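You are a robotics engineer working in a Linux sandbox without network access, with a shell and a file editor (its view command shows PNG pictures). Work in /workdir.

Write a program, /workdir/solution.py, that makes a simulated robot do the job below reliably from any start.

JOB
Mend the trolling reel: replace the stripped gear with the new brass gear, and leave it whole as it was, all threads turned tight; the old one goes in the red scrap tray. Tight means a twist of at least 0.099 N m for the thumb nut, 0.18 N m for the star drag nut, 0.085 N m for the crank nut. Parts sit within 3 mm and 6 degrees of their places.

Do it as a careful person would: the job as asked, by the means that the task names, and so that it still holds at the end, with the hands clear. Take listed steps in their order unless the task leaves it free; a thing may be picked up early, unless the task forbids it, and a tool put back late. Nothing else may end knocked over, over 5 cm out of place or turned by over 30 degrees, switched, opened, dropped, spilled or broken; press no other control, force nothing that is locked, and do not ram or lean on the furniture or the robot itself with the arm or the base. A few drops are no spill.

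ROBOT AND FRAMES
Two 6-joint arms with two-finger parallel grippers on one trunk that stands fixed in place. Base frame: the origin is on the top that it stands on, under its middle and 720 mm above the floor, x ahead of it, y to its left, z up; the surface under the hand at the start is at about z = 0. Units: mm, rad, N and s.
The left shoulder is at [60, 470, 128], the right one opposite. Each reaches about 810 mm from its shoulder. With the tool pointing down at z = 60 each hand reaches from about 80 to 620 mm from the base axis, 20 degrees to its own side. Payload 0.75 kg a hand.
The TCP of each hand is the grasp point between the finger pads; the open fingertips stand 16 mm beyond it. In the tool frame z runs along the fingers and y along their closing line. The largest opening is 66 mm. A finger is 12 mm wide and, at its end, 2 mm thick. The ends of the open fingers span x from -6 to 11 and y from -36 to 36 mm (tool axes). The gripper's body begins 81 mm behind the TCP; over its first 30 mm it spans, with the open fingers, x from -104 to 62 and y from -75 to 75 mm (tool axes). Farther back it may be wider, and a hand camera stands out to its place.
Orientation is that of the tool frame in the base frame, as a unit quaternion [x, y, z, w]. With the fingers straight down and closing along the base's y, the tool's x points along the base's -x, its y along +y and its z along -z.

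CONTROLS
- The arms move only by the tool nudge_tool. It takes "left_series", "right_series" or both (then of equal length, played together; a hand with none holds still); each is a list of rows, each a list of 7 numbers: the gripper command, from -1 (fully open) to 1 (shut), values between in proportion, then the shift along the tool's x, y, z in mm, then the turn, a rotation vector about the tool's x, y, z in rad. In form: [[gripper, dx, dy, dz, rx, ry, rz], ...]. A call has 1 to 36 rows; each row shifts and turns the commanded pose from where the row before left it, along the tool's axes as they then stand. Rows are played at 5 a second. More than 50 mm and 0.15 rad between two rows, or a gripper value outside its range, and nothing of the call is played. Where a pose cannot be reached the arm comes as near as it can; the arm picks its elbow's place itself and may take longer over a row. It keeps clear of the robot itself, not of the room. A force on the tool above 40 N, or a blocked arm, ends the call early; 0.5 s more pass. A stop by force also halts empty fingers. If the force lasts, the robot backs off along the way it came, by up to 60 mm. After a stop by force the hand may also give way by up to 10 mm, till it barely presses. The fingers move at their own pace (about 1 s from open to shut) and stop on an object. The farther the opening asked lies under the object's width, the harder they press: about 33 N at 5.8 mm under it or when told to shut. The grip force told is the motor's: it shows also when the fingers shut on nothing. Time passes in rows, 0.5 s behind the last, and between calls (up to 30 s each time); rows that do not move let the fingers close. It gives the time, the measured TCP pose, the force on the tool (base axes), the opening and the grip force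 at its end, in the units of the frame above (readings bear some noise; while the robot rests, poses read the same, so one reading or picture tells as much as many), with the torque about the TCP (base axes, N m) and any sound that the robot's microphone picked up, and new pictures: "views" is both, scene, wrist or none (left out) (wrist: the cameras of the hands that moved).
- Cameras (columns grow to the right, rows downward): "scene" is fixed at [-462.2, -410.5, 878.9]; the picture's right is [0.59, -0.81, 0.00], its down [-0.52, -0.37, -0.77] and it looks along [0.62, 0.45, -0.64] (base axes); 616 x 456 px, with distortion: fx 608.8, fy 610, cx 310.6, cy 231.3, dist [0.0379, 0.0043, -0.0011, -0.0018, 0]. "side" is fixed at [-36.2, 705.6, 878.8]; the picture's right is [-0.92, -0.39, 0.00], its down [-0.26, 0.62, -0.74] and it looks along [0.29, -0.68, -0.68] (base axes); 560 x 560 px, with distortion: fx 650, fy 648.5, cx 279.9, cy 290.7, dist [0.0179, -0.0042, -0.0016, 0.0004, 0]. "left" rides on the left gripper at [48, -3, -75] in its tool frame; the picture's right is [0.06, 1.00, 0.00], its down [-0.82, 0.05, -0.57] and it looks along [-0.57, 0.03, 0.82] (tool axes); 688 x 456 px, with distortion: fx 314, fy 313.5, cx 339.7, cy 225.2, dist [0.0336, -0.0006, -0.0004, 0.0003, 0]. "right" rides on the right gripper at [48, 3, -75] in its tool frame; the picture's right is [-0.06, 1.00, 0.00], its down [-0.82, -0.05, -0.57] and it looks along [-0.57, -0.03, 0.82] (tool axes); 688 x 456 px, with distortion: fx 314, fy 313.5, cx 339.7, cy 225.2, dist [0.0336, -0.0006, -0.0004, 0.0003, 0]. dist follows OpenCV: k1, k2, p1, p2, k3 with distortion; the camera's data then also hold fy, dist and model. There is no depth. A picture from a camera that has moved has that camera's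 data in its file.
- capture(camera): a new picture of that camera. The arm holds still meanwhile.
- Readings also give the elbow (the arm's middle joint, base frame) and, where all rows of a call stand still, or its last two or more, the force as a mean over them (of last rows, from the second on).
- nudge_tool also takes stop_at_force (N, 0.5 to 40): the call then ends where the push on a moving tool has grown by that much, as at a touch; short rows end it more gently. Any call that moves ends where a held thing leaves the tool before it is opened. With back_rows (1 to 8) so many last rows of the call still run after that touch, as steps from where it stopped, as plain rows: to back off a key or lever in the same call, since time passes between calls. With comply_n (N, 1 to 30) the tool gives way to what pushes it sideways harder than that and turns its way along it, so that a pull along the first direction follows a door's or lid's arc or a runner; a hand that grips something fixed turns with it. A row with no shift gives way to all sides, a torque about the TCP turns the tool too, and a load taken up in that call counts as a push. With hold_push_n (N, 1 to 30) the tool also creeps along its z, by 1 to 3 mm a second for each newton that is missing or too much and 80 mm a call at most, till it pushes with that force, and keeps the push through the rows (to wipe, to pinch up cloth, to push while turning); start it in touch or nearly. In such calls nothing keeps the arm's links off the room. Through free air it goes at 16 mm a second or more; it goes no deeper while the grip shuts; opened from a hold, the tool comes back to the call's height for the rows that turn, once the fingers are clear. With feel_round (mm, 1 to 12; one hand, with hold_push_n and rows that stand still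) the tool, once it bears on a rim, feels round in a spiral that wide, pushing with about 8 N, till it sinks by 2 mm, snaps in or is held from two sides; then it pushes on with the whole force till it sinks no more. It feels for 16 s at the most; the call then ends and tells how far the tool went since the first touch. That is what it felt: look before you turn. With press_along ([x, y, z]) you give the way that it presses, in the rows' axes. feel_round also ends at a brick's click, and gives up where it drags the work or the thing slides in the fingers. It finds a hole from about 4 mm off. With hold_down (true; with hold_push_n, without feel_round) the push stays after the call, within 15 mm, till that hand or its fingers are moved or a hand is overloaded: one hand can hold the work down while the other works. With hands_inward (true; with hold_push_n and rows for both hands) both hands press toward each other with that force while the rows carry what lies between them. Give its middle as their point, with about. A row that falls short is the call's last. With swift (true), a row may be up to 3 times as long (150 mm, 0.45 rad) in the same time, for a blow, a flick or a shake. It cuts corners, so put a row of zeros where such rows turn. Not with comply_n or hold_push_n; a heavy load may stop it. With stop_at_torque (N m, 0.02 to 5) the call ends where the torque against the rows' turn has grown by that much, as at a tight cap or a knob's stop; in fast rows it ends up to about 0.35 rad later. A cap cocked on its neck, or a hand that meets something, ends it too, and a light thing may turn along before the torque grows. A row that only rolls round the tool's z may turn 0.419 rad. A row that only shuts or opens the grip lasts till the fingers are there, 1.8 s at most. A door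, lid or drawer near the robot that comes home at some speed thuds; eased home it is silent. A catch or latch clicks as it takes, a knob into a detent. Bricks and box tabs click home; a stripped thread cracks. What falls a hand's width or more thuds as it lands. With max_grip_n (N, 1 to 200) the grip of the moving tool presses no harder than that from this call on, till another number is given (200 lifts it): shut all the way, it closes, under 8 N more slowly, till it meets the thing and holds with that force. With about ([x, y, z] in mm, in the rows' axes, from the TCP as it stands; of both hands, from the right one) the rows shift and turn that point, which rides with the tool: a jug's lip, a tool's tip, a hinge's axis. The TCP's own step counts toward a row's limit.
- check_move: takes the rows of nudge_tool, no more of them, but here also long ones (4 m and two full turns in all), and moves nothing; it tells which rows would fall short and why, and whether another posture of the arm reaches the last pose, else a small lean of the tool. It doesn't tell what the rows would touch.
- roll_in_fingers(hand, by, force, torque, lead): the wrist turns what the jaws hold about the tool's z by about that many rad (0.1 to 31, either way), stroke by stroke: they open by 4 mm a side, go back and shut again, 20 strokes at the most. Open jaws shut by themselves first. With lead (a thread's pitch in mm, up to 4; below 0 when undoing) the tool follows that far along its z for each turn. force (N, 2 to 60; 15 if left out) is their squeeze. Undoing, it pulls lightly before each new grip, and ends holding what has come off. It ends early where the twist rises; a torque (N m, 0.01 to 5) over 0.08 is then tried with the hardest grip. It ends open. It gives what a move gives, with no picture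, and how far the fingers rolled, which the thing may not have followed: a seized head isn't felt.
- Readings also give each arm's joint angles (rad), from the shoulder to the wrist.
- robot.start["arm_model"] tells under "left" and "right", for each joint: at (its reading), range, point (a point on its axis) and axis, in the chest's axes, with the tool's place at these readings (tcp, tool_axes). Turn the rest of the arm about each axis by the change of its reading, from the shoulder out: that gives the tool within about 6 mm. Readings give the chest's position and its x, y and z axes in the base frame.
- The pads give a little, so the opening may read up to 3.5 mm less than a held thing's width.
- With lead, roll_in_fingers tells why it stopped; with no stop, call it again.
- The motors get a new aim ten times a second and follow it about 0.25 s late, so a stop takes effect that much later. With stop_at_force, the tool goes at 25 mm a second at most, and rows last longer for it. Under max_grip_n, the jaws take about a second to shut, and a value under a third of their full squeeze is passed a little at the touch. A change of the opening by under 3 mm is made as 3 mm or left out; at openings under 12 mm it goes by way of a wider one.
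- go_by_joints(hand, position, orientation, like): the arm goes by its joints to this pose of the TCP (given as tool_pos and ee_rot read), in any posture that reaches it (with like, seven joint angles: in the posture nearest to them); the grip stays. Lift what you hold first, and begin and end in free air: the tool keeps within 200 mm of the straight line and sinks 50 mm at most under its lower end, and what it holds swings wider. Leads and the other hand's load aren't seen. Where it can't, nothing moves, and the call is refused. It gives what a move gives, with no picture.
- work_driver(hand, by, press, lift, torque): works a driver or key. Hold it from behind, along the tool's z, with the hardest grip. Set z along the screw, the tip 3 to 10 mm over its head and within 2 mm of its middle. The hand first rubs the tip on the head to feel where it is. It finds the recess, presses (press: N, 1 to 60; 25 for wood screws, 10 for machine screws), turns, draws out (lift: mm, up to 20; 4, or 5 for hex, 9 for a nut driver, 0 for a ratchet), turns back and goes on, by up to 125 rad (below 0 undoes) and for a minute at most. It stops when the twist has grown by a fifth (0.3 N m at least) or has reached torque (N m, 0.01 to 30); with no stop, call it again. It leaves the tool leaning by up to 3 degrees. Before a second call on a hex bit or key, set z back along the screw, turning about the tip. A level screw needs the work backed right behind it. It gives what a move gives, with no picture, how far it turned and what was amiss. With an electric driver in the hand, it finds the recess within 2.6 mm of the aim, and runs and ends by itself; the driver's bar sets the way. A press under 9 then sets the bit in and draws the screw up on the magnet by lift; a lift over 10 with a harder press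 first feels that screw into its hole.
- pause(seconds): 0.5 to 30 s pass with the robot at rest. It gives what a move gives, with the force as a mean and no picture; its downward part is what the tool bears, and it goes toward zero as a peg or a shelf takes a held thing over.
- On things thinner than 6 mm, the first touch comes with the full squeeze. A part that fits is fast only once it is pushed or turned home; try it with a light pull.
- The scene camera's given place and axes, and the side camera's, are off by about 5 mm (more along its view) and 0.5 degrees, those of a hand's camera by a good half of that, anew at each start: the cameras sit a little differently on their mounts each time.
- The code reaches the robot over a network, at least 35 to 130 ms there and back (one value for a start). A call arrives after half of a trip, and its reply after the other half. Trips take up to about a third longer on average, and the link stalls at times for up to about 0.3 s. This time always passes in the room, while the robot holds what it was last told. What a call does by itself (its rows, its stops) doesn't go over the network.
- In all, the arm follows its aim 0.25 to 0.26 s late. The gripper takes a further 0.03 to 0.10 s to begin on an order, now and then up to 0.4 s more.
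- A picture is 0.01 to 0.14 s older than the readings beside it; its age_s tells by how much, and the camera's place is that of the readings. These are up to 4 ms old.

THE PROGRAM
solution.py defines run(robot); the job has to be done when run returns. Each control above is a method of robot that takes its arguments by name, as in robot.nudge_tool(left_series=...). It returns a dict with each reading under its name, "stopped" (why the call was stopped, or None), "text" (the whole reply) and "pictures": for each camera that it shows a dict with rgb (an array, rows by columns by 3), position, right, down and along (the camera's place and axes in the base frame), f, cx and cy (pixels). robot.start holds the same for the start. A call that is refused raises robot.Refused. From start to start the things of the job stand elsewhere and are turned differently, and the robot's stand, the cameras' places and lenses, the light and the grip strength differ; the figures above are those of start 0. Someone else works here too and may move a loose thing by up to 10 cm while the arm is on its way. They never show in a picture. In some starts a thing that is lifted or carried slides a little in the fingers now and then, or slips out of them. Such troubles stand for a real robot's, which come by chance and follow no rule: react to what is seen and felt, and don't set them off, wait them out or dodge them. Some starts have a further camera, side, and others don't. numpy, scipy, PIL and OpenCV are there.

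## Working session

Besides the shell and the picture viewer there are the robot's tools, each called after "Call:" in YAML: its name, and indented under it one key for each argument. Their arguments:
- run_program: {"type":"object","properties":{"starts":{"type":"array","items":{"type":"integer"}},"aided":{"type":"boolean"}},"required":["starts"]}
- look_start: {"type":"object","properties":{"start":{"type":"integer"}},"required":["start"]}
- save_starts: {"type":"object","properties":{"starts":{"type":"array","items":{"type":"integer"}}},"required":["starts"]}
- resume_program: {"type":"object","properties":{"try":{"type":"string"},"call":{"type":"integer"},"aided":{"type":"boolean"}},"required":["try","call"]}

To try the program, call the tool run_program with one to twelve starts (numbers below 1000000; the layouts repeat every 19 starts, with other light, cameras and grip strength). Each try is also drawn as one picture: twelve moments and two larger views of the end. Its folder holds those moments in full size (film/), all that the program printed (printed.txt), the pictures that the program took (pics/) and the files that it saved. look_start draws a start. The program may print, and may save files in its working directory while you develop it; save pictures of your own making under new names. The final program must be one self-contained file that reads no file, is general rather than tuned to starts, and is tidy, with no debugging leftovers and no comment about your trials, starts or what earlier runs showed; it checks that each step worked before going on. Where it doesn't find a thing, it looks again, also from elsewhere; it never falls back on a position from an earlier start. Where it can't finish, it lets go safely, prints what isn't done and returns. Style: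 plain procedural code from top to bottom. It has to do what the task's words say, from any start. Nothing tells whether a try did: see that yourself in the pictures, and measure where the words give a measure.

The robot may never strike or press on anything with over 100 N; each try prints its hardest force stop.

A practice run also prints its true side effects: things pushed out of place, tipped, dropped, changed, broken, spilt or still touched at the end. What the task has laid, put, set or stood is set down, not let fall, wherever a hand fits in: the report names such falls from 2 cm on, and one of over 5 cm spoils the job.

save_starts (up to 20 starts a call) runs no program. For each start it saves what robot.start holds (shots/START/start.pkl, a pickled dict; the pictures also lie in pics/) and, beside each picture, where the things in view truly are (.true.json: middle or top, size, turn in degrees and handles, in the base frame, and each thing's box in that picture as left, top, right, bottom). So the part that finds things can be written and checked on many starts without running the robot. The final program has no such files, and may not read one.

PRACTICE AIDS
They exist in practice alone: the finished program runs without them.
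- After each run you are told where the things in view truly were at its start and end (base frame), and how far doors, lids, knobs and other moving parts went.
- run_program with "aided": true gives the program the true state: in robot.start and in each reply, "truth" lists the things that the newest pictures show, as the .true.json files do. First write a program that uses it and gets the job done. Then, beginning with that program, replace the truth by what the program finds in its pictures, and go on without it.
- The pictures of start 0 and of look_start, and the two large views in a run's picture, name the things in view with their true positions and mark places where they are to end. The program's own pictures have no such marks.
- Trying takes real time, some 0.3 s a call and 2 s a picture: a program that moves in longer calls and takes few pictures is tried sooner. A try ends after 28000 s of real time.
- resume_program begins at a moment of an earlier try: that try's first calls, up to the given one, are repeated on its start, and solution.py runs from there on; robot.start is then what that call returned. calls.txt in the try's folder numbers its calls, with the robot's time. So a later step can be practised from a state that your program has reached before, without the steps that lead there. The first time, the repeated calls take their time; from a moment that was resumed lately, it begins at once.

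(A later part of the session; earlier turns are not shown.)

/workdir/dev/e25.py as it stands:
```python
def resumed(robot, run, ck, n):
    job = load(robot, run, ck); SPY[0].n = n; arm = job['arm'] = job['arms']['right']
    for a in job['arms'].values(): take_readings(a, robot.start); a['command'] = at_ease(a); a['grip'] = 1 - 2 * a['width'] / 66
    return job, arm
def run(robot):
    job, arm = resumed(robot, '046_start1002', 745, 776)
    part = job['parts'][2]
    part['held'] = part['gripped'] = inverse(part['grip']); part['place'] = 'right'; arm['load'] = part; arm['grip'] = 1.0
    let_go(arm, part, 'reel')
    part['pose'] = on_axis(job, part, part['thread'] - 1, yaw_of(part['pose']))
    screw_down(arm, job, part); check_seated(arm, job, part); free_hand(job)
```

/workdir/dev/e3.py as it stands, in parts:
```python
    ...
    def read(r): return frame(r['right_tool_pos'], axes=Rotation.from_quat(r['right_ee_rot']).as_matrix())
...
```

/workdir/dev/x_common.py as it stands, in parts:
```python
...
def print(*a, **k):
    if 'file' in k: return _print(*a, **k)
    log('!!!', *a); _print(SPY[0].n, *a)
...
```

Call:
run_program:
  starts: [1034,1035,1036,1037,1038,1039,1040,1041,1042,1043,1044,1045]
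  aided: false

```text
start 1034: the program ran to its end; ended at 1981 s after 955 calls; force stops 0; side effects: none; picture: runs/058_start1034/film.png
truly, at the start (base frame, mm): new brass gear middle [114.0, -142.0, 8.0], turned 86.0 degrees; reel side cover middle [125.0, -10.0, 100.0], turned -90.0 degrees; reel crank middle [105.0, -10.0, 154.0], turned -90.0 degrees; thumb nut middle [133.0, 21.0, 113.0], turned -90.0 degrees; thumb nut middle [133.0, -41.0, 113.0], turned -90.0 degrees; star drag nut middle [105.0, -12.0, 123.0], turned -90.0 degrees; crank nut middle [105.0, -10.0, 153.0], turned -90.0 degrees; red scrap tray top [152.0, 165.0, 4.0], turned -116.0 degrees; reel leaflet middle [416.0, 6.0, 133.0], turned -72.0 degrees; red scrap tray middle [152.0, 165.0, 13.0], turned -116.0 degrees
truly, at the end (base frame, mm): new brass gear middle [105.0, -10.0, 92.0], turned 75.0 degrees; reel side cover middle [125.0, -10.0, 100.0], turned -90.0 degrees; reel crank middle [105.0, -10.0, 154.0], turned -90.0 degrees; thumb nut middle [133.0, 21.0, 113.0], turned 92.0 degrees; thumb nut middle [133.0, -41.0, 113.0], turned 80.0 degrees; star drag nut middle [107.0, -8.0, 123.0], turned 46.0 degrees; crank nut middle [105.0, -10.0, 153.0], turned 77.0 degrees; stripped gear middle [151.0, 162.0, 12.0], turned -121.0 degrees; red scrap tray top [152.0, 165.0, 4.0], turned -116.0 degrees; rod handle leaflet middle [444.0, 730.0, 133.0], turned -90.0 degrees; red scrap tray middle [152.0, 165.0, 13.0], turned -116.0 degrees
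The reel is mended, and the old gear is in the scrap tray.

start 1035: the program ran to its end; ended at 1996 s after 938 calls; force stops 0; side effects: none; picture: runs/058_start1035/film.png
truly, at the start (base frame, mm): new brass gear middle [16.0, -96.0, 8.0], turned 19.0 degrees; reel side cover middle [125.0, -10.0, 100.0], turned -90.0 degrees; reel crank middle [105.0, -10.0, 154.0], turned -90.0 degrees; thumb nut middle [133.0, 21.0, 113.0], turned -90.0 degrees; thumb nut middle [133.0, -41.0, 113.0], turned -90.0 degrees; star drag nut middle [105.0, -12.0, 123.0], turned -90.0 degrees; crank nut middle [105.0, -10.0, 153.0], turned -90.0 degrees; red scrap tray top [39.0, 210.0, 4.0], turned -90.0 degrees; reel leaflet middle [326.0, -116.0, 133.0], turned -92.0 degrees; red scrap tray middle [39.0, 210.0, 13.0], turned -90.0 degrees
truly, at the end (base frame, mm): new brass gear middle [105.0, -10.0, 92.0], turned 68.0 degrees; reel side cover middle [125.0, -10.0, 100.0], turned -90.0 degrees; reel crank middle [105.0, -10.0, 154.0], turned -90.0 degrees; thumb nut middle [133.0, 21.0, 113.0], turned 65.0 degrees; thumb nut middle [133.0, -41.0, 113.0], turned -3.0 degrees; star drag nut middle [107.0, -8.0, 123.0], turned 45.0 degrees; crank nut middle [105.0, -10.0, 153.0], turned 53.0 degrees; stripped gear middle [38.0, 208.0, 12.0], turned 90.0 degrees; red scrap tray top [39.0, 210.0, 4.0], turned -90.0 degrees; reel leaflet middle [326.0, -116.0, 133.0], turned -92.0 degrees; rod handle leaflet middle [444.0, 730.0, 133.0], turned -90.0 degrees
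Trouble: the side cover does not stand where it should.
The reel is mended, and the old gear is in the scrap tray.

start 1036: the program ran to its end; ended at 2067 s after 939 calls; force stops 0; side effects: none; picture: runs/058_start1036/film.png
truly, at the start (base frame, mm): new brass gear middle [148.0, -126.0, 8.0], turned -83.0 degrees; reel side cover middle [125.0, -10.0, 100.0], turned -90.0 degrees; reel crank middle [105.0, -10.0, 154.0], turned -90.0 degrees; thumb nut middle [133.0, 21.0, 113.0], turned -90.0 degrees; thumb nut middle [133.0, -41.0, 113.0], turned -90.0 degrees; star drag nut middle [105.0, -12.0, 123.0], turned -90.0 degrees; crank nut middle [105.0, -10.0, 153.0], turned -90.0 degrees; red scrap tray top [90.0, 189.0, 4.0], turned -57.0 degrees; reel leaflet middle [391.0, -41.0, 133.0], turned -73.0 degrees; red scrap tray middle [90.0, 189.0, 13.0], turned -57.0 degrees
truly, at the end (base frame, mm): new brass gear middle [105.0, -10.0, 92.0], turned -83.0 degrees; reel side cover middle [125.0, -10.0, 100.0], turned -90.0 degrees; reel crank middle [105.0, -10.0, 154.0], turned -90.0 degrees; thumb nut middle [133.0, 21.0, 113.0], turned 93.0 degrees; thumb nut middle [133.0, -41.0, 113.0], turned 69.0 degrees; star drag nut middle [107.0, -8.0, 123.0], turned 44.0 degrees; crank nut middle [105.0, -10.0, 153.0], turned 89.0 degrees; stripped gear middle [89.0, 186.0, 12.0], turned 123.0 degrees; red scrap tray top [90.0, 189.0, 4.0], turned -57.0 degrees; rod handle leaflet middle [444.0, 730.0, 133.0], turned -90.0 degrees
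The reel is mended, and the old gear is in the scrap tray.

start 1037: the program ran to its end; ended at 2000 s after 937 calls; force stops 0; side effects: none; picture: runs/058_start1037/film.png
truly, at the start (base frame, mm): new brass gear middle [228.0, -207.0, 8.0], turned -160.0 degrees; reel side cover middle [125.0, -110.0, 100.0], turned -90.0 degrees; reel crank middle [105.0, -110.0, 154.0], turned -90.0 degrees; thumb nut middle [133.0, -79.0, 113.0], turned -90.0 degrees; thumb nut middle [133.0, -141.0, 113.0], turned -90.0 degrees; star drag nut middle [105.0, -112.0, 123.0], turned -90.0 degrees; crank nut middle [105.0, -110.0, 153.0], turned -90.0 degrees; red scrap tray top [136.0, 54.0, 4.0], turned -93.0 degrees; reel leaflet middle [420.0, -155.0, 133.0], turned -100.0 degrees; rod handle leaflet middle [444.0, 630.0, 133.0], turned -90.0 degrees
truly, at the end (base frame, mm): new brass gear middle [105.0, -110.0, 92.0], turned -159.0 degrees; reel side cover middle [125.0, -110.0, 100.0], turned -90.0 degrees; reel crank middle [105.0, -110.0, 154.0], turned -90.0 degrees; thumb nut middle [133.0, -79.0, 113.0], turned 81.0 degrees; thumb nut middle [133.0, -141.0, 113.0], turned 80.0 degrees; star drag nut middle [107.0, -108.0, 123.0], turned 45.0 degrees; crank nut middle [105.0, -110.0, 153.0], turned 98.0 degrees; stripped gear middle [137.0, 53.0, 12.0], turned -93.0 degrees; red scrap tray top [136.0, 54.0, 4.0], turned -93.0 degrees; rod handle leaflet middle [444.0, 630.0, 133.0], turned -90.0 degrees; reel leaflet middle [420.0, -155.0, 133.0], turned -100.0 degrees
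Trouble: the side cover has slipped out of the fingers.
Trouble: the star drag nut does not stand where it should.
The reel is mended, and the old gear is in the scrap tray.

start 1038: the program ran to its end; ended at 2022 s after 970 calls; force stops 0; side effects: none; picture: runs/058_start1038/film.png
truly, at the start (base frame, mm): new brass gear middle [19.0, -171.0, 8.0], turned -33.0 degrees; reel side cover middle [125.0, -110.0, 100.0], turned -90.0 degrees; reel crank middle [105.0, -110.0, 154.0], turned -90.0 degrees; thumb nut middle [133.0, -79.0, 113.0], turned -90.0 degrees; thumb nut middle [133.0, -141.0, 113.0], turned -90.0 degrees; star drag nut middle [105.0, -112.0, 123.0], turned -90.0 degrees; crank nut middle [105.0, -110.0, 153.0], turned -90.0 degrees; red scrap tray top [112.0, 102.0, 4.0], turned -89.0 degrees; rod handle leaflet middle [444.0, 630.0, 133.0], turned -90.0 degrees; reel leaflet middle [433.0, -137.0, 133.0], turned -88.0 degrees
truly, at the end (base frame, mm): new brass gear middle [105.0, -110.0, 92.0], turned 177.0 degrees; reel side cover middle [125.0, -110.0, 100.0], turned -90.0 degrees; reel crank middle [105.0, -110.0, 154.0], turned -90.0 degrees; thumb nut middle [133.0, -79.0, 113.0], turned 65.0 degrees; thumb nut middle [133.0, -141.0, 113.0], turned 49.0 degrees; star drag nut middle [107.0, -108.0, 123.0], turned 45.0 degrees; crank nut middle [105.0, -110.0, 153.0], turned 37.0 degrees; stripped gear middle [114.0, 100.0, 12.0], turned -89.0 degrees; red scrap tray top [112.0, 102.0, 4.0], turned -89.0 degrees; rod handle leaflet middle [444.0, 630.0, 133.0], turned -90.0 degrees; reel leaflet middle [433.0, -137.0, 133.0], turned -88.0 degrees
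The reel is mended, and the old gear is in the scrap tray.

start 1039: the program ran to its end; ended at 2229 s after 1046 calls; force stops 0; side effects: none; picture: runs/058_start1039/film.png
truly, at the start (base frame, mm): new brass gear middle [199.0, -6.0, 8.0], turned 144.0 degrees; reel side cover middle [125.0, -110.0, 100.0], turned -90.0 degrees; reel crank middle [105.0, -110.0, 154.0], turned -90.0 degrees; thumb nut middle [133.0, -79.0, 113.0], turned -90.0 degrees; thumb nut middle [133.0, -141.0, 113.0], turned -90.0 degrees; star drag nut middle [105.0, -112.0, 123.0], turned -90.0 degrees; crank nut middle [105.0, -110.0, 153.0], turned -90.0 degrees; red scrap tray top [44.0, 165.0, 4.0], turned -122.0 degrees; rod handle leaflet middle [444.0, 630.0, 133.0], turned -90.0 degrees; reel leaflet middle [386.0, -100.0, 133.0], turned -103.0 degrees
truly, at the end (base frame, mm): new brass gear middle [105.0, -110.0, 92.0], turned 95.0 degrees; reel side cover middle [125.0, -110.0, 100.0], turned -90.0 degrees; reel crank middle [105.0, -110.0, 154.0], turned -90.0 degrees; thumb nut middle [133.0, -79.0, 113.0], turned 97.0 degrees; thumb nut middle [133.0, -141.0, 113.0], turned 83.0 degrees; star drag nut middle [107.0, -108.0, 123.0], turned 46.0 degrees; crank nut middle [105.0, -110.0, 153.0], turned 78.0 degrees; stripped gear middle [46.0, 162.0, 12.0], turned -111.0 degrees; red scrap tray top [44.0, 165.0, 4.0], turned -122.0 degrees; rod handle leaflet middle [444.0, 630.0, 133.0], turned -90.0 degrees; reel leaflet middle [386.0, -100.0, 133.0], turned -103.0 degrees
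Trouble: the crank nut does not stand where it should.
The reel is mended, and the old gear is in the scrap tray.

start 1040: the program ran to its end; ended at 2099 s after 1016 calls; force stops 0; side effects: none; picture: runs/058_start1040/film.png
truly, at the start (base frame, mm): new brass gear middle [81.0, -200.0, 8.0], turned -152.0 degrees; reel side cover middle [125.0, -10.0, 100.0], turned -90.0 degrees; reel crank middle [105.0, -10.0, 154.0], turned -90.0 degrees; thumb nut middle [133.0, 21.0, 113.0], turned -90.0 degrees; thumb nut middle [133.0, -41.0, 113.0], turned -90.0 degrees; star drag nut middle [105.0, -12.0, 123.0], turned -90.0 degrees; crank nut middle [105.0, -10.0, 153.0], turned -90.0 degrees; red scrap tray top [20.0, 128.0, 4.0], turned -105.0 degrees; reel leaflet middle [483.0, -129.0, 133.0], turned -93.0 degrees; rod handle leaflet middle [444.0, 730.0, 133.0], turned -90.0 degrees
truly, at the end (base frame, mm): new brass gear middle [105.0, -10.0, 92.0], turned -159.0 degrees; reel side cover middle [125.0, -10.0, 100.0], turned -90.0 degrees; reel crank middle [105.0, -10.0, 154.0], turned -90.0 degrees; thumb nut middle [133.0, 21.0, 113.0], turned 68.0 degrees; thumb nut middle [133.0, -41.0, 113.0], turned 83.0 degrees; star drag nut middle [107.0, -8.0, 123.0], turned 44.0 degrees; crank nut middle [105.0, -10.0, 153.0], turned 81.0 degrees; stripped gear middle [19.0, 126.0, 12.0], turned -105.0 degrees; red scrap tray top [20.0, 127.0, 4.0], turned -105.0 degrees; rod handle leaflet middle [444.0, 730.0, 133.0], turned -90.0 degrees; reel leaflet middle [483.0, -129.0, 133.0], turned -93.0 degrees
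The reel is mended, and the old gear is in the scrap tray.

start 1041: the program ran to its end; ended at 2107 s after 965 calls; force stops 0; side effects: none; picture: runs/058_start1041/film.png
truly, at the start (base frame, mm): new brass gear middle [0.0, -332.0, 8.0], turned 74.0 degrees; reel side cover middle [125.0, -110.0, 100.0], turned -90.0 degrees; reel crank middle [105.0, -110.0, 154.0], turned -90.0 degrees; thumb nut middle [133.0, -79.0, 113.0], turned -90.0 degrees; thumb nut middle [133.0, -141.0, 113.0], turned -90.0 degrees; star drag nut middle [105.0, -112.0, 123.0], turned -90.0 degrees; crank nut middle [105.0, -110.0, 153.0], turned -90.0 degrees; red scrap tray top [123.0, 137.0, 4.0], turned -95.0 degrees; rod handle leaflet middle [444.0, 630.0, 133.0], turned -90.0 degrees; reel seat middle [176.0, 765.0, 36.0], turned -74.0 degrees; blue trim ring middle [40.0, 633.0, 4.0], turned -121.0 degrees
truly, at the end (base frame, mm): new brass gear middle [105.0, -110.0, 92.0], turned -23.0 degrees; reel side cover middle [125.0, -110.0, 100.0], turned -90.0 degrees; reel crank middle [105.0, -110.0, 154.0], turned -90.0 degrees; thumb nut middle [133.0, -79.0, 113.0], turned 103.0 degrees; thumb nut middle [133.0, -141.0, 113.0], turned 99.0 degrees; star drag nut middle [107.0, -109.0, 123.0], turned 30.0 degrees; crank nut middle [105.0, -110.0, 153.0], turned 57.0 degrees; stripped gear middle [124.0, 135.0, 12.0], turned -94.0 degrees; red scrap tray top [123.0, 137.0, 4.0], turned -95.0 degrees; rod handle leaflet middle [444.0, 630.0, 133.0], turned -90.0 degrees; reel leaflet middle [345.0, -86.0, 133.0], turned -99.0 degrees
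The reel is mended, and the old gear is in the scrap tray.

start 1042: the program ran to its end; ended at 2138 s after 975 calls; force stops 0; side effects: none; picture: runs/058_start1042/film.png
truly, at the start (base frame, mm): new brass gear middle [238.0, -98.0, 8.0], turned -79.0 degrees; reel side cover middle [125.0, -110.0, 100.0], turned -90.0 degrees; reel crank middle [105.0, -110.0, 154.0], turned -90.0 degrees; thumb nut middle [133.0, -79.0, 113.0], turned -90.0 degrees; thumb nut middle [133.0, -141.0, 113.0], turned -90.0 degrees; star drag nut middle [105.0, -112.0, 123.0], turned -90.0 degrees; crank nut middle [105.0, -110.0, 153.0], turned -90.0 degrees; red scrap tray top [157.0, 59.0, 4.0], turned -120.0 degrees; rod handle leaflet middle [444.0, 630.0, 133.0], turned -90.0 degrees; reel seat middle [176.0, 765.0, 36.0], turned -74.0 degrees; blue trim ring middle [40.0, 633.0, 4.0], turned -121.0 degrees; reel leaflet middle [400.0, -77.0, 133.0], turned -84.0 degrees
truly, at the end (base frame, mm): new brass gear middle [105.0, -110.0, 92.0], turned -168.0 degrees; reel side cover middle [125.0, -110.0, 100.0], turned -91.0 degrees; reel crank middle [105.0, -110.0, 154.0], turned -90.0 degrees; thumb nut middle [133.0, -79.0, 113.0], turned 93.0 degrees; thumb nut middle [133.0, -141.0, 113.0], turned 26.0 degrees; star drag nut middle [107.0, -108.0, 123.0], turned 43.0 degrees; crank nut middle [105.0, -110.0, 153.0], turned 57.0 degrees; stripped gear middle [157.0, 60.0, 12.0], turned 61.0 degrees; red scrap tray top [157.0, 59.0, 4.0], turned -120.0 degrees; rod handle leaflet middle [444.0, 630.0, 133.0], turned -90.0 degrees
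The reel is mended, and the old gear is in the scrap tray.

start 1043: the program ran to its end; ended at 2075 s after 945 calls; force stops 0; side effects: none; picture: runs/058_start1043/film.png
truly, at the start (base frame, mm): new brass gear middle [96.0, -177.0, 8.0], turned 94.0 degrees; reel side cover middle [125.0, -10.0, 100.0], turned -90.0 degrees; reel crank middle [105.0, -10.0, 154.0], turned -90.0 degrees; thumb nut middle [133.0, 21.0, 113.0], turned -90.0 degrees; star drag nut middle [105.0, -12.0, 123.0], turned -90.0 degrees; crank nut middle [105.0, -10.0, 153.0], turned -90.0 degrees; red scrap tray top [39.0, 170.0, 4.0], turned -70.0 degrees; reel leaflet middle [375.0, -94.0, 133.0], turned -77.0 degrees; red scrap tray middle [39.0, 170.0, 13.0], turned -70.0 degrees
truly, at the end (base frame, mm): new brass gear middle [105.0, -10.0, 92.0], turned -22.0 degrees; reel side cover middle [125.0, -10.0, 100.0], turned -90.0 degrees; reel crank middle [105.0, -10.0, 154.0], turned -90.0 degrees; thumb nut middle [133.0, 21.0, 113.0], turned 93.0 degrees; thumb nut middle [133.0, -41.0, 113.0], turned 71.0 degrees; star drag nut middle [107.0, -8.0, 123.0], turned 46.0 degrees; crank nut middle [105.0, -10.0, 153.0], turned 80.0 degrees; stripped gear middle [40.0, 168.0, 12.0], turned 110.0 degrees; red scrap tray top [39.0, 169.0, 4.0], turned -70.0 degrees; reel leaflet middle [375.0, -94.0, 133.0], turned -77.0 degrees
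Trouble: the new gear does not stand where it should.
The reel is mended, and the old gear is in the scrap tray.

start 1044: the program ran to its end; ended at 2149 s after 1017 calls; force stops 0; side effects: none; picture: runs/058_start1044/film.png
truly, at the start (base frame, mm): new brass gear middle [138.0, -332.0, 8.0], turned 14.0 degrees; reel side cover middle [125.0, -110.0, 100.0], turned -90.0 degrees; reel crank middle [105.0, -110.0, 154.0], turned -90.0 degrees; thumb nut middle [133.0, -79.0, 113.0], turned -90.0 degrees; thumb nut middle [133.0, -141.0, 113.0], turned -90.0 degrees; star drag nut middle [105.0, -112.0, 123.0], turned -90.0 degrees; crank nut middle [105.0, -110.0, 153.0], turned -90.0 degrees; red scrap tray top [134.0, 96.0, 4.0], turned -77.0 degrees; reel leaflet middle [380.0, -139.0, 133.0], turned -102.0 degrees; rod handle leaflet middle [444.0, 630.0, 133.0], turned -90.0 degrees; reel seat middle [176.0, 765.0, 36.0], turned -74.0 degrees; blue trim ring middle [40.0, 633.0, 4.0], turned -121.0 degrees
truly, at the end (base frame, mm): new brass gear middle [105.0, -110.0, 92.0], turned -56.0 degrees; reel side cover middle [125.0, -110.0, 100.0], turned -89.0 degrees; reel crank middle [105.0, -110.0, 154.0], turned -90.0 degrees; thumb nut middle [133.0, -79.0, 113.0], turned 53.0 degrees; thumb nut middle [133.0, -141.0, 113.0], turned 80.0 degrees; star drag nut middle [107.0, -108.0, 123.0], turned 46.0 degrees; crank nut middle [105.0, -110.0, 153.0], turned 71.0 degrees; stripped gear middle [135.0, 95.0, 12.0], turned 103.0 degrees; red scrap tray top [134.0, 96.0, 4.0], turned -77.0 degrees; rod handle leaflet middle [444.0, 630.0, 133.0], turned -90.0 degrees; reel leaflet middle [380.0, -139.0, 133.0],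 turned -102.0 degrees
Trouble: the thumb nut does not stand where it should.
The reel is mended, and the old gear is in the scrap tray.

start 1045: the program ran to its end; ended at 2330 s after 1096 calls; force stops 0; side effects: none; picture: runs/058_start1045/film.png
truly, at the start (base frame, mm): new brass gear middle [245.0, -94.0, 8.0], turned -46.0 degrees; reel side cover middle [125.0, -110.0, 100.0], turned -90.0 degrees; reel crank middle [105.0, -110.0, 154.0], turned -90.0 degrees; thumb nut middle [133.0, -141.0, 113.0], turned -90.0 degrees; star drag nut middle [105.0, -112.0, 123.0], turned -90.0 degrees; crank nut middle [105.0, -110.0, 153.0], turned -90.0 degrees; red scrap tray top [137.0, 147.0, 4.0], turned -85.0 degrees; rod handle leaflet middle [444.0, 630.0, 133.0], turned -90.0 degrees; reel leaflet middle [434.0, -146.0, 133.0], turned -107.0 degrees; reel seat middle [176.0, 765.0, 36.0], turned -74.0 degrees; blue trim ring middle [40.0, 633.0, 4.0], turned -121.0 degrees
truly, at the end (base frame, mm): new brass gear middle [105.0, -110.0, 92.0], turned -136.0 degrees; reel side cover middle [125.0, -110.0, 100.0], turned -90.0 degrees; reel crank middle [105.0, -110.0, 154.0], turned -90.0 degrees; thumb nut middle [133.0, -79.0, 113.0], turned 92.0 degrees; thumb nut middle [133.0, -141.0, 113.0], turned 85.0 degrees; star drag nut middle [107.0, -108.0, 123.0], turned 45.0 degrees; crank nut middle [105.0, -110.0, 153.0], turned 83.0 degrees; stripped gear middle [137.0, 145.0, 12.0], turned -86.0 degrees; red scrap tray top [137.0, 147.0, 4.0], turned -85.0 degrees; rod handle leaflet middle [444.0, 630.0, 133.0], turned -90.0 degrees; reel leaflet middle [434.0, -146.0, 133.0], turned -107.0 degrees
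Trouble: the crank has slipped out of the fingers.
The reel is mended, and the old gear is in the scrap tray.
```

View /workdir/runs/058_start1041/film.png

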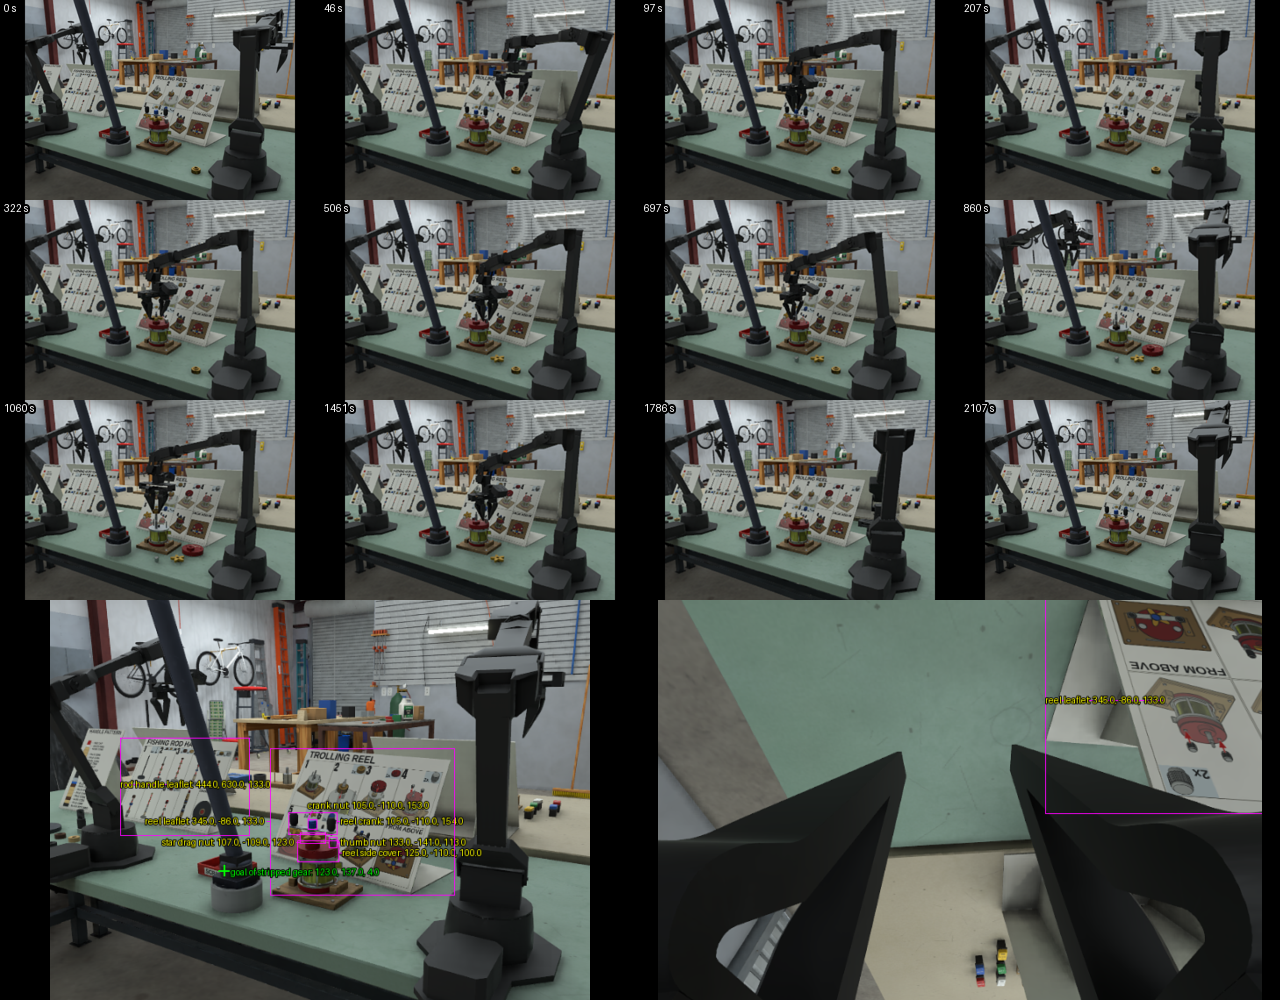

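```bash
cd /workdir && ls runs/058_start1041 && sed -n 700,712p runs/058_start1041/calls.txt | cut -c1-300; cat dev/tw.py
```

```text
calls.txt
film
film.png
pics
printed.txt
solution.py
700 1514.3 s nudge_tool
701 1515.4 s nudge_tool
702 1516.4 s nudge_tool
703 1517.4 s nudge_tool
704 1518.5 s nudge_tool
705 1519.5 s nudge_tool
706 1520.5 s nudge_tool
707 1521.5 s nudge_tool
708 1523.0 s nudge_tool
709 1525.0 s nudge_tool
710 1525.8 s nudge_tool
711 1526.0 s check_move
712 1527.5 s nudge_tool
"""last twists of each tightening, less the friction"""
import sys,glob,re,numpy as np
for run in sorted(glob.glob('/workdir/runs/'+sys.argv[1]+'*')):
    L=open(run+'/log.txt').read().split('\n');fr=float([l for l in L if 'friction' in l and '#' not in l][0].split()[-1]);row=[];tw=[]
    for i,l in enumerate(L):
        if '> tighten' in l: name=l.split('tighten')[1].split()[0];tw=[]
        if ' twists ' in l: tw+=[int(x.split('/')[0]) for x in l.split('twists')[1].split()]
        if '< tighten' in l: row.append('%s %s %.2f n%d'%(name,l.split()[-1][0],np.mean(tw[-4:])/100-fr,len(tw)))
    print(run.split('/')[-1],'fr %.3f'%fr,' | '.join(row))
```

```bash
cd /workdir && cat > dev/t_seq.py <<'E'
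"""runs of short calls (tightening steps) in a clean try"""
import sys,glob,numpy as np
for run in sorted(glob.glob('/workdir/runs/'+sys.argv[1]+'*')):
    L=[l.split() for l in open(run+'/calls.txt') if l[0].isdigit()]
    n=np.array([int(l[0]) for l in L]);t=np.array([float(l[1]) for l in L]);k=[l[3] for l in L]
    d=np.diff(t);out=[];i=0
    while i<len(d):
        j=i
        while j<len(d) and 0.85<d[j]<1.25 and k[j+1]=='nudge_tool': j+=1
        if j-i>=4 and n[i]>450: out.append('%d-%d'%(n[i+1],n[j]))
        i=max(j,i+1)
    print(run.split('/')[-1],' '.join(out))
E
python3 dev/t_seq.py 058; head -3 runs/058_start1041/calls.txt; ls -t dev/e2*.py | head; grep -l "047\|1002" dev/e*.py; cat runs/047*/solution.py | tail -30
```

```text
058_start1034 633-637 706-714 834-838 943-947
058_start1035 624-628 700-711 717-729 821-826 926-930
058_start1036 709-713 812-816 925-931
058_start1037 624-628 699-704 812-816 924-929
058_start1038 646-657 662-667 736-746 838-842 950-962
058_start1039 684-695 700-706 785-796 801-808 896-901 1034-1038
058_start1040 660-671 679-690 700-704 777-781 884-889 1004-1008
058_start1041 630-634 699-707 797-802 936-947 951-957
058_start1042 643-647 737-741 846-850 962-967
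058_start1043 633-637 717-721 827-832 932-937
058_start1044 684-695 701-705 790-794 887-892 999-1009
058_start1045 748-752 838-844 950-954 1079-1088
1 2.2 s nudge_tool
2 4.0 s nudge_tool
3 5.4 s nudge_tool
dev/e29.py
dev/e28.py
dev/e27.py
dev/e26.py
dev/e25.py
dev/e24.py
dev/e23.py
dev/e22.py
dev/e21.py
dev/e20.py
dev/e25.py
def run(robot):
    s = robot.start
    print('start', s['right_tool_pos'], s['right_width'], s['right_ft_torque'], s['right_joint angles'][-1])
    out = []
    for k in range(14):
        r = robot.nudge_tool(right_series=[[1, 0, 0, 0, 0, 0, 0.025], [1, 0, 0, 0, 0, 0, 0]])
        out.append('%.2f/%.1f/%.3f' % (r['right_ft_torque'][2], r['right_width'], r['right_joint angles'][-1]))
        if 'crack' in r['text']: out.append('CRACK')
    print(*out)
```

```bash
cd /workdir
cat > solution.py <<'E'
def run(robot):
    s = robot.start
    print('start', s['right_tool_pos'], s['right_width'], s['right_ft_torque'], s['right_joint angles'][-1])
    out = []
    for k in range(5):
        r = robot.nudge_tool(right_series=[[1, 0, 0, 0, 0, 0, 0.01], [1, 0, 0, 0, 0, 0, 0]])
        out.append('%.2f/%.1f/%.3f' % (r['right_ft_torque'][2], r['right_width'], r['right_joint angles'][-1]))
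        if 'crack' in r['text']: out.append('CRACK')
    print(*out)
E
sed -n '626,640p;793,808p' runs/058_start1041/calls.txt
```

```text
626 1321.9 s nudge_tool
627 1323.4 s nudge_tool
628 1324.4 s nudge_tool
629 1326.4 s nudge_tool
630 1327.5 s nudge_tool
631 1328.5 s nudge_tool
632 1329.5 s nudge_tool
633 1330.5 s nudge_tool
634 1331.6 s nudge_tool
635 1333.0 s nudge_tool
636 1335.1 s nudge_tool
637 1336.0 s nudge_tool
638 1336.2 s check_move
639 1337.6 s nudge_tool
640 1339.7 s nudge_tool
793 1741.5 s nudge_tool
794 1742.3 s nudge_tool
795 1744.1 s nudge_tool
796 1746.2 s nudge_tool
797 1747.2 s nudge_tool
798 1748.2 s nudge_tool
799 1749.3 s nudge_tool
800 1750.3 s nudge_tool
801 1751.3 s nudge_tool
802 1752.3 s nudge_tool
803 1754.0 s nudge_tool
804 1755.8 s nudge_tool
805 1756.6 s nudge_tool
806 1757.2 s check_move
807 1758.6 s nudge_tool
808 1760.6 s nudge_tool
```

Call:
resume_program:
  try: "058_start1041"
  call: 801
  aided: false

```text
start 1041: the program ran to its end; ended at 1756 s after 5 calls; force stops 0; side effects: reel star is still touched; picture: runs/059_start1041/film.png
truly, at the start (base frame, mm): new brass gear middle [0.0, -332.0, 8.0], turned 74.0 degrees; reel side cover middle [125.0, -110.0, 100.0], turned -90.0 degrees; reel crank middle [105.0, -110.0, 154.0], turned -90.0 degrees; thumb nut middle [133.0, -79.0, 113.0], turned -90.0 degrees; thumb nut middle [133.0, -141.0, 113.0], turned -90.0 degrees; star drag nut middle [105.0, -112.0, 123.0], turned -90.0 degrees; crank nut middle [105.0, -110.0, 153.0], turned -90.0 degrees; red scrap tray top [123.0, 137.0, 4.0], turned -95.0 degrees; rod handle leaflet middle [444.0, 630.0, 133.0], turned -90.0 degrees; reel seat middle [176.0, 765.0, 36.0], turned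 -74.0 degrees; blue trim ring middle [40.0, 633.0, 4.0], turned -121.0 degrees
truly, at the end (base frame, mm): new brass gear middle [105.0, -110.0, 92.0], turned -23.0 degrees; reel side cover middle [125.0, -110.0, 100.0], turned -90.0 degrees; reel crank middle [255.0, -392.0, 17.0], turned 180.0 degrees; thumb nut middle [133.0, -79.0, 113.0], turned 103.0 degrees; thumb nut middle [133.0, -141.0, 113.0], turned 99.0 degrees; star drag nut middle [107.0, -109.0, 123.0], turned 28.0 degrees; crank nut middle [360.0, -392.0, 8.0], turned 178.0 degrees; stripped gear middle [124.0, 135.0, 12.0], turned -94.0 degrees; red scrap tray top [123.0, 137.0, 4.0], turned -95.0 degrees; reel leaflet middle [345.0, -86.0, 133.0], turned -99.0 degrees; red scrap tray middle [123.0, 137.0, 13.0], turned -95.0 degrees; rod handle leaflet middle [444.0, 630.0, 133.0], turned -90.0 degrees
start [110.3, -113.1, 141.4] 50.3 [-0.55, -0.33, 0.33] 0.269
0.37/50.3/0.281 0.37/50.3/0.293 0.40/50.3/0.300 0.46/50.3/0.307 0.43/50.3/0.319
```

Call:
resume_program:
  try: "058_start1041"
  call: 633
  aided: false

```text
start 1041: the program ran to its end; ended at 1336 s after 5 calls; force stops 0; side effects: reel nut0 is still touched; picture: runs/060_start1041/film.png
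truly, at the start (base frame, mm): new brass gear middle [0.0, -332.0, 8.0], turned 74.0 degrees; reel side cover middle [125.0, -110.0, 100.0], turned -90.0 degrees; reel crank middle [105.0, -110.0, 154.0], turned -90.0 degrees; thumb nut middle [133.0, -79.0, 113.0], turned -90.0 degrees; thumb nut middle [133.0, -141.0, 113.0], turned -90.0 degrees; star drag nut middle [105.0, -112.0, 123.0], turned -90.0 degrees; crank nut middle [105.0, -110.0, 153.0], turned -90.0 degrees; red scrap tray top [123.0, 137.0, 4.0], turned -95.0 degrees; rod handle leaflet middle [444.0, 630.0, 133.0], turned -90.0 degrees; reel seat middle [176.0, 765.0, 36.0], turned -74.0 degrees; blue trim ring middle [40.0, 633.0, 4.0], turned -121.0 degrees
truly, at the end (base frame, mm): new brass gear middle [105.0, -110.0, 92.0], turned -23.0 degrees; reel side cover middle [125.0, -110.0, 100.0], turned -90.0 degrees; reel crank middle [255.0, -392.0, 17.0], turned 180.0 degrees; thumb nut middle [133.0, -79.0, 113.0], turned 102.0 degrees; thumb nut middle [-2.0, -180.0, 9.0], turned -20.0 degrees; star drag nut middle [45.0, -243.0, 7.0], turned -30.0 degrees; crank nut middle [360.0, -392.0, 8.0], turned 178.0 degrees; red scrap tray top [123.0, 137.0, 4.0], turned -95.0 degrees; reel leaflet middle [345.0, -86.0, 133.0], turned -99.0 degrees; red scrap tray middle [123.0, 137.0, 13.0], turned -95.0 degrees; rod handle leaflet middle [444.0, 630.0, 133.0], turned -90.0 degrees
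start [138.3, -81.1, 127.0] 13.9 [-0.34, -0.16, 0.22] -0.016
0.24/13.9/-0.007 0.22/13.9/0.002 0.22/13.9/0.010 0.27/13.9/0.021 0.23/13.9/0.028
```

```bash
cd /workdir && cp dev/old/v12/solution.py solution.py && cmp solution.py runs/058_start1045/solution.py && echo identical && python3 -c "import ast;ast.parse(open('solution.py').read())" && grep -nE "open\(|truth|pickle|import |print\(" solution.py
```

```text
identical
12:import cv2
13:import numpy as np
14:from scipy.spatial.transform import Rotation
1703:            print(f"Trouble: {trouble}.")
1722:        print("The reel is mended, and the old gear is in the scrap tray.")
1725:        print(f"Stopped: {trouble}. Not done: {left}.")
1730:        print(f"The hand is not clear: {trouble}.")
```

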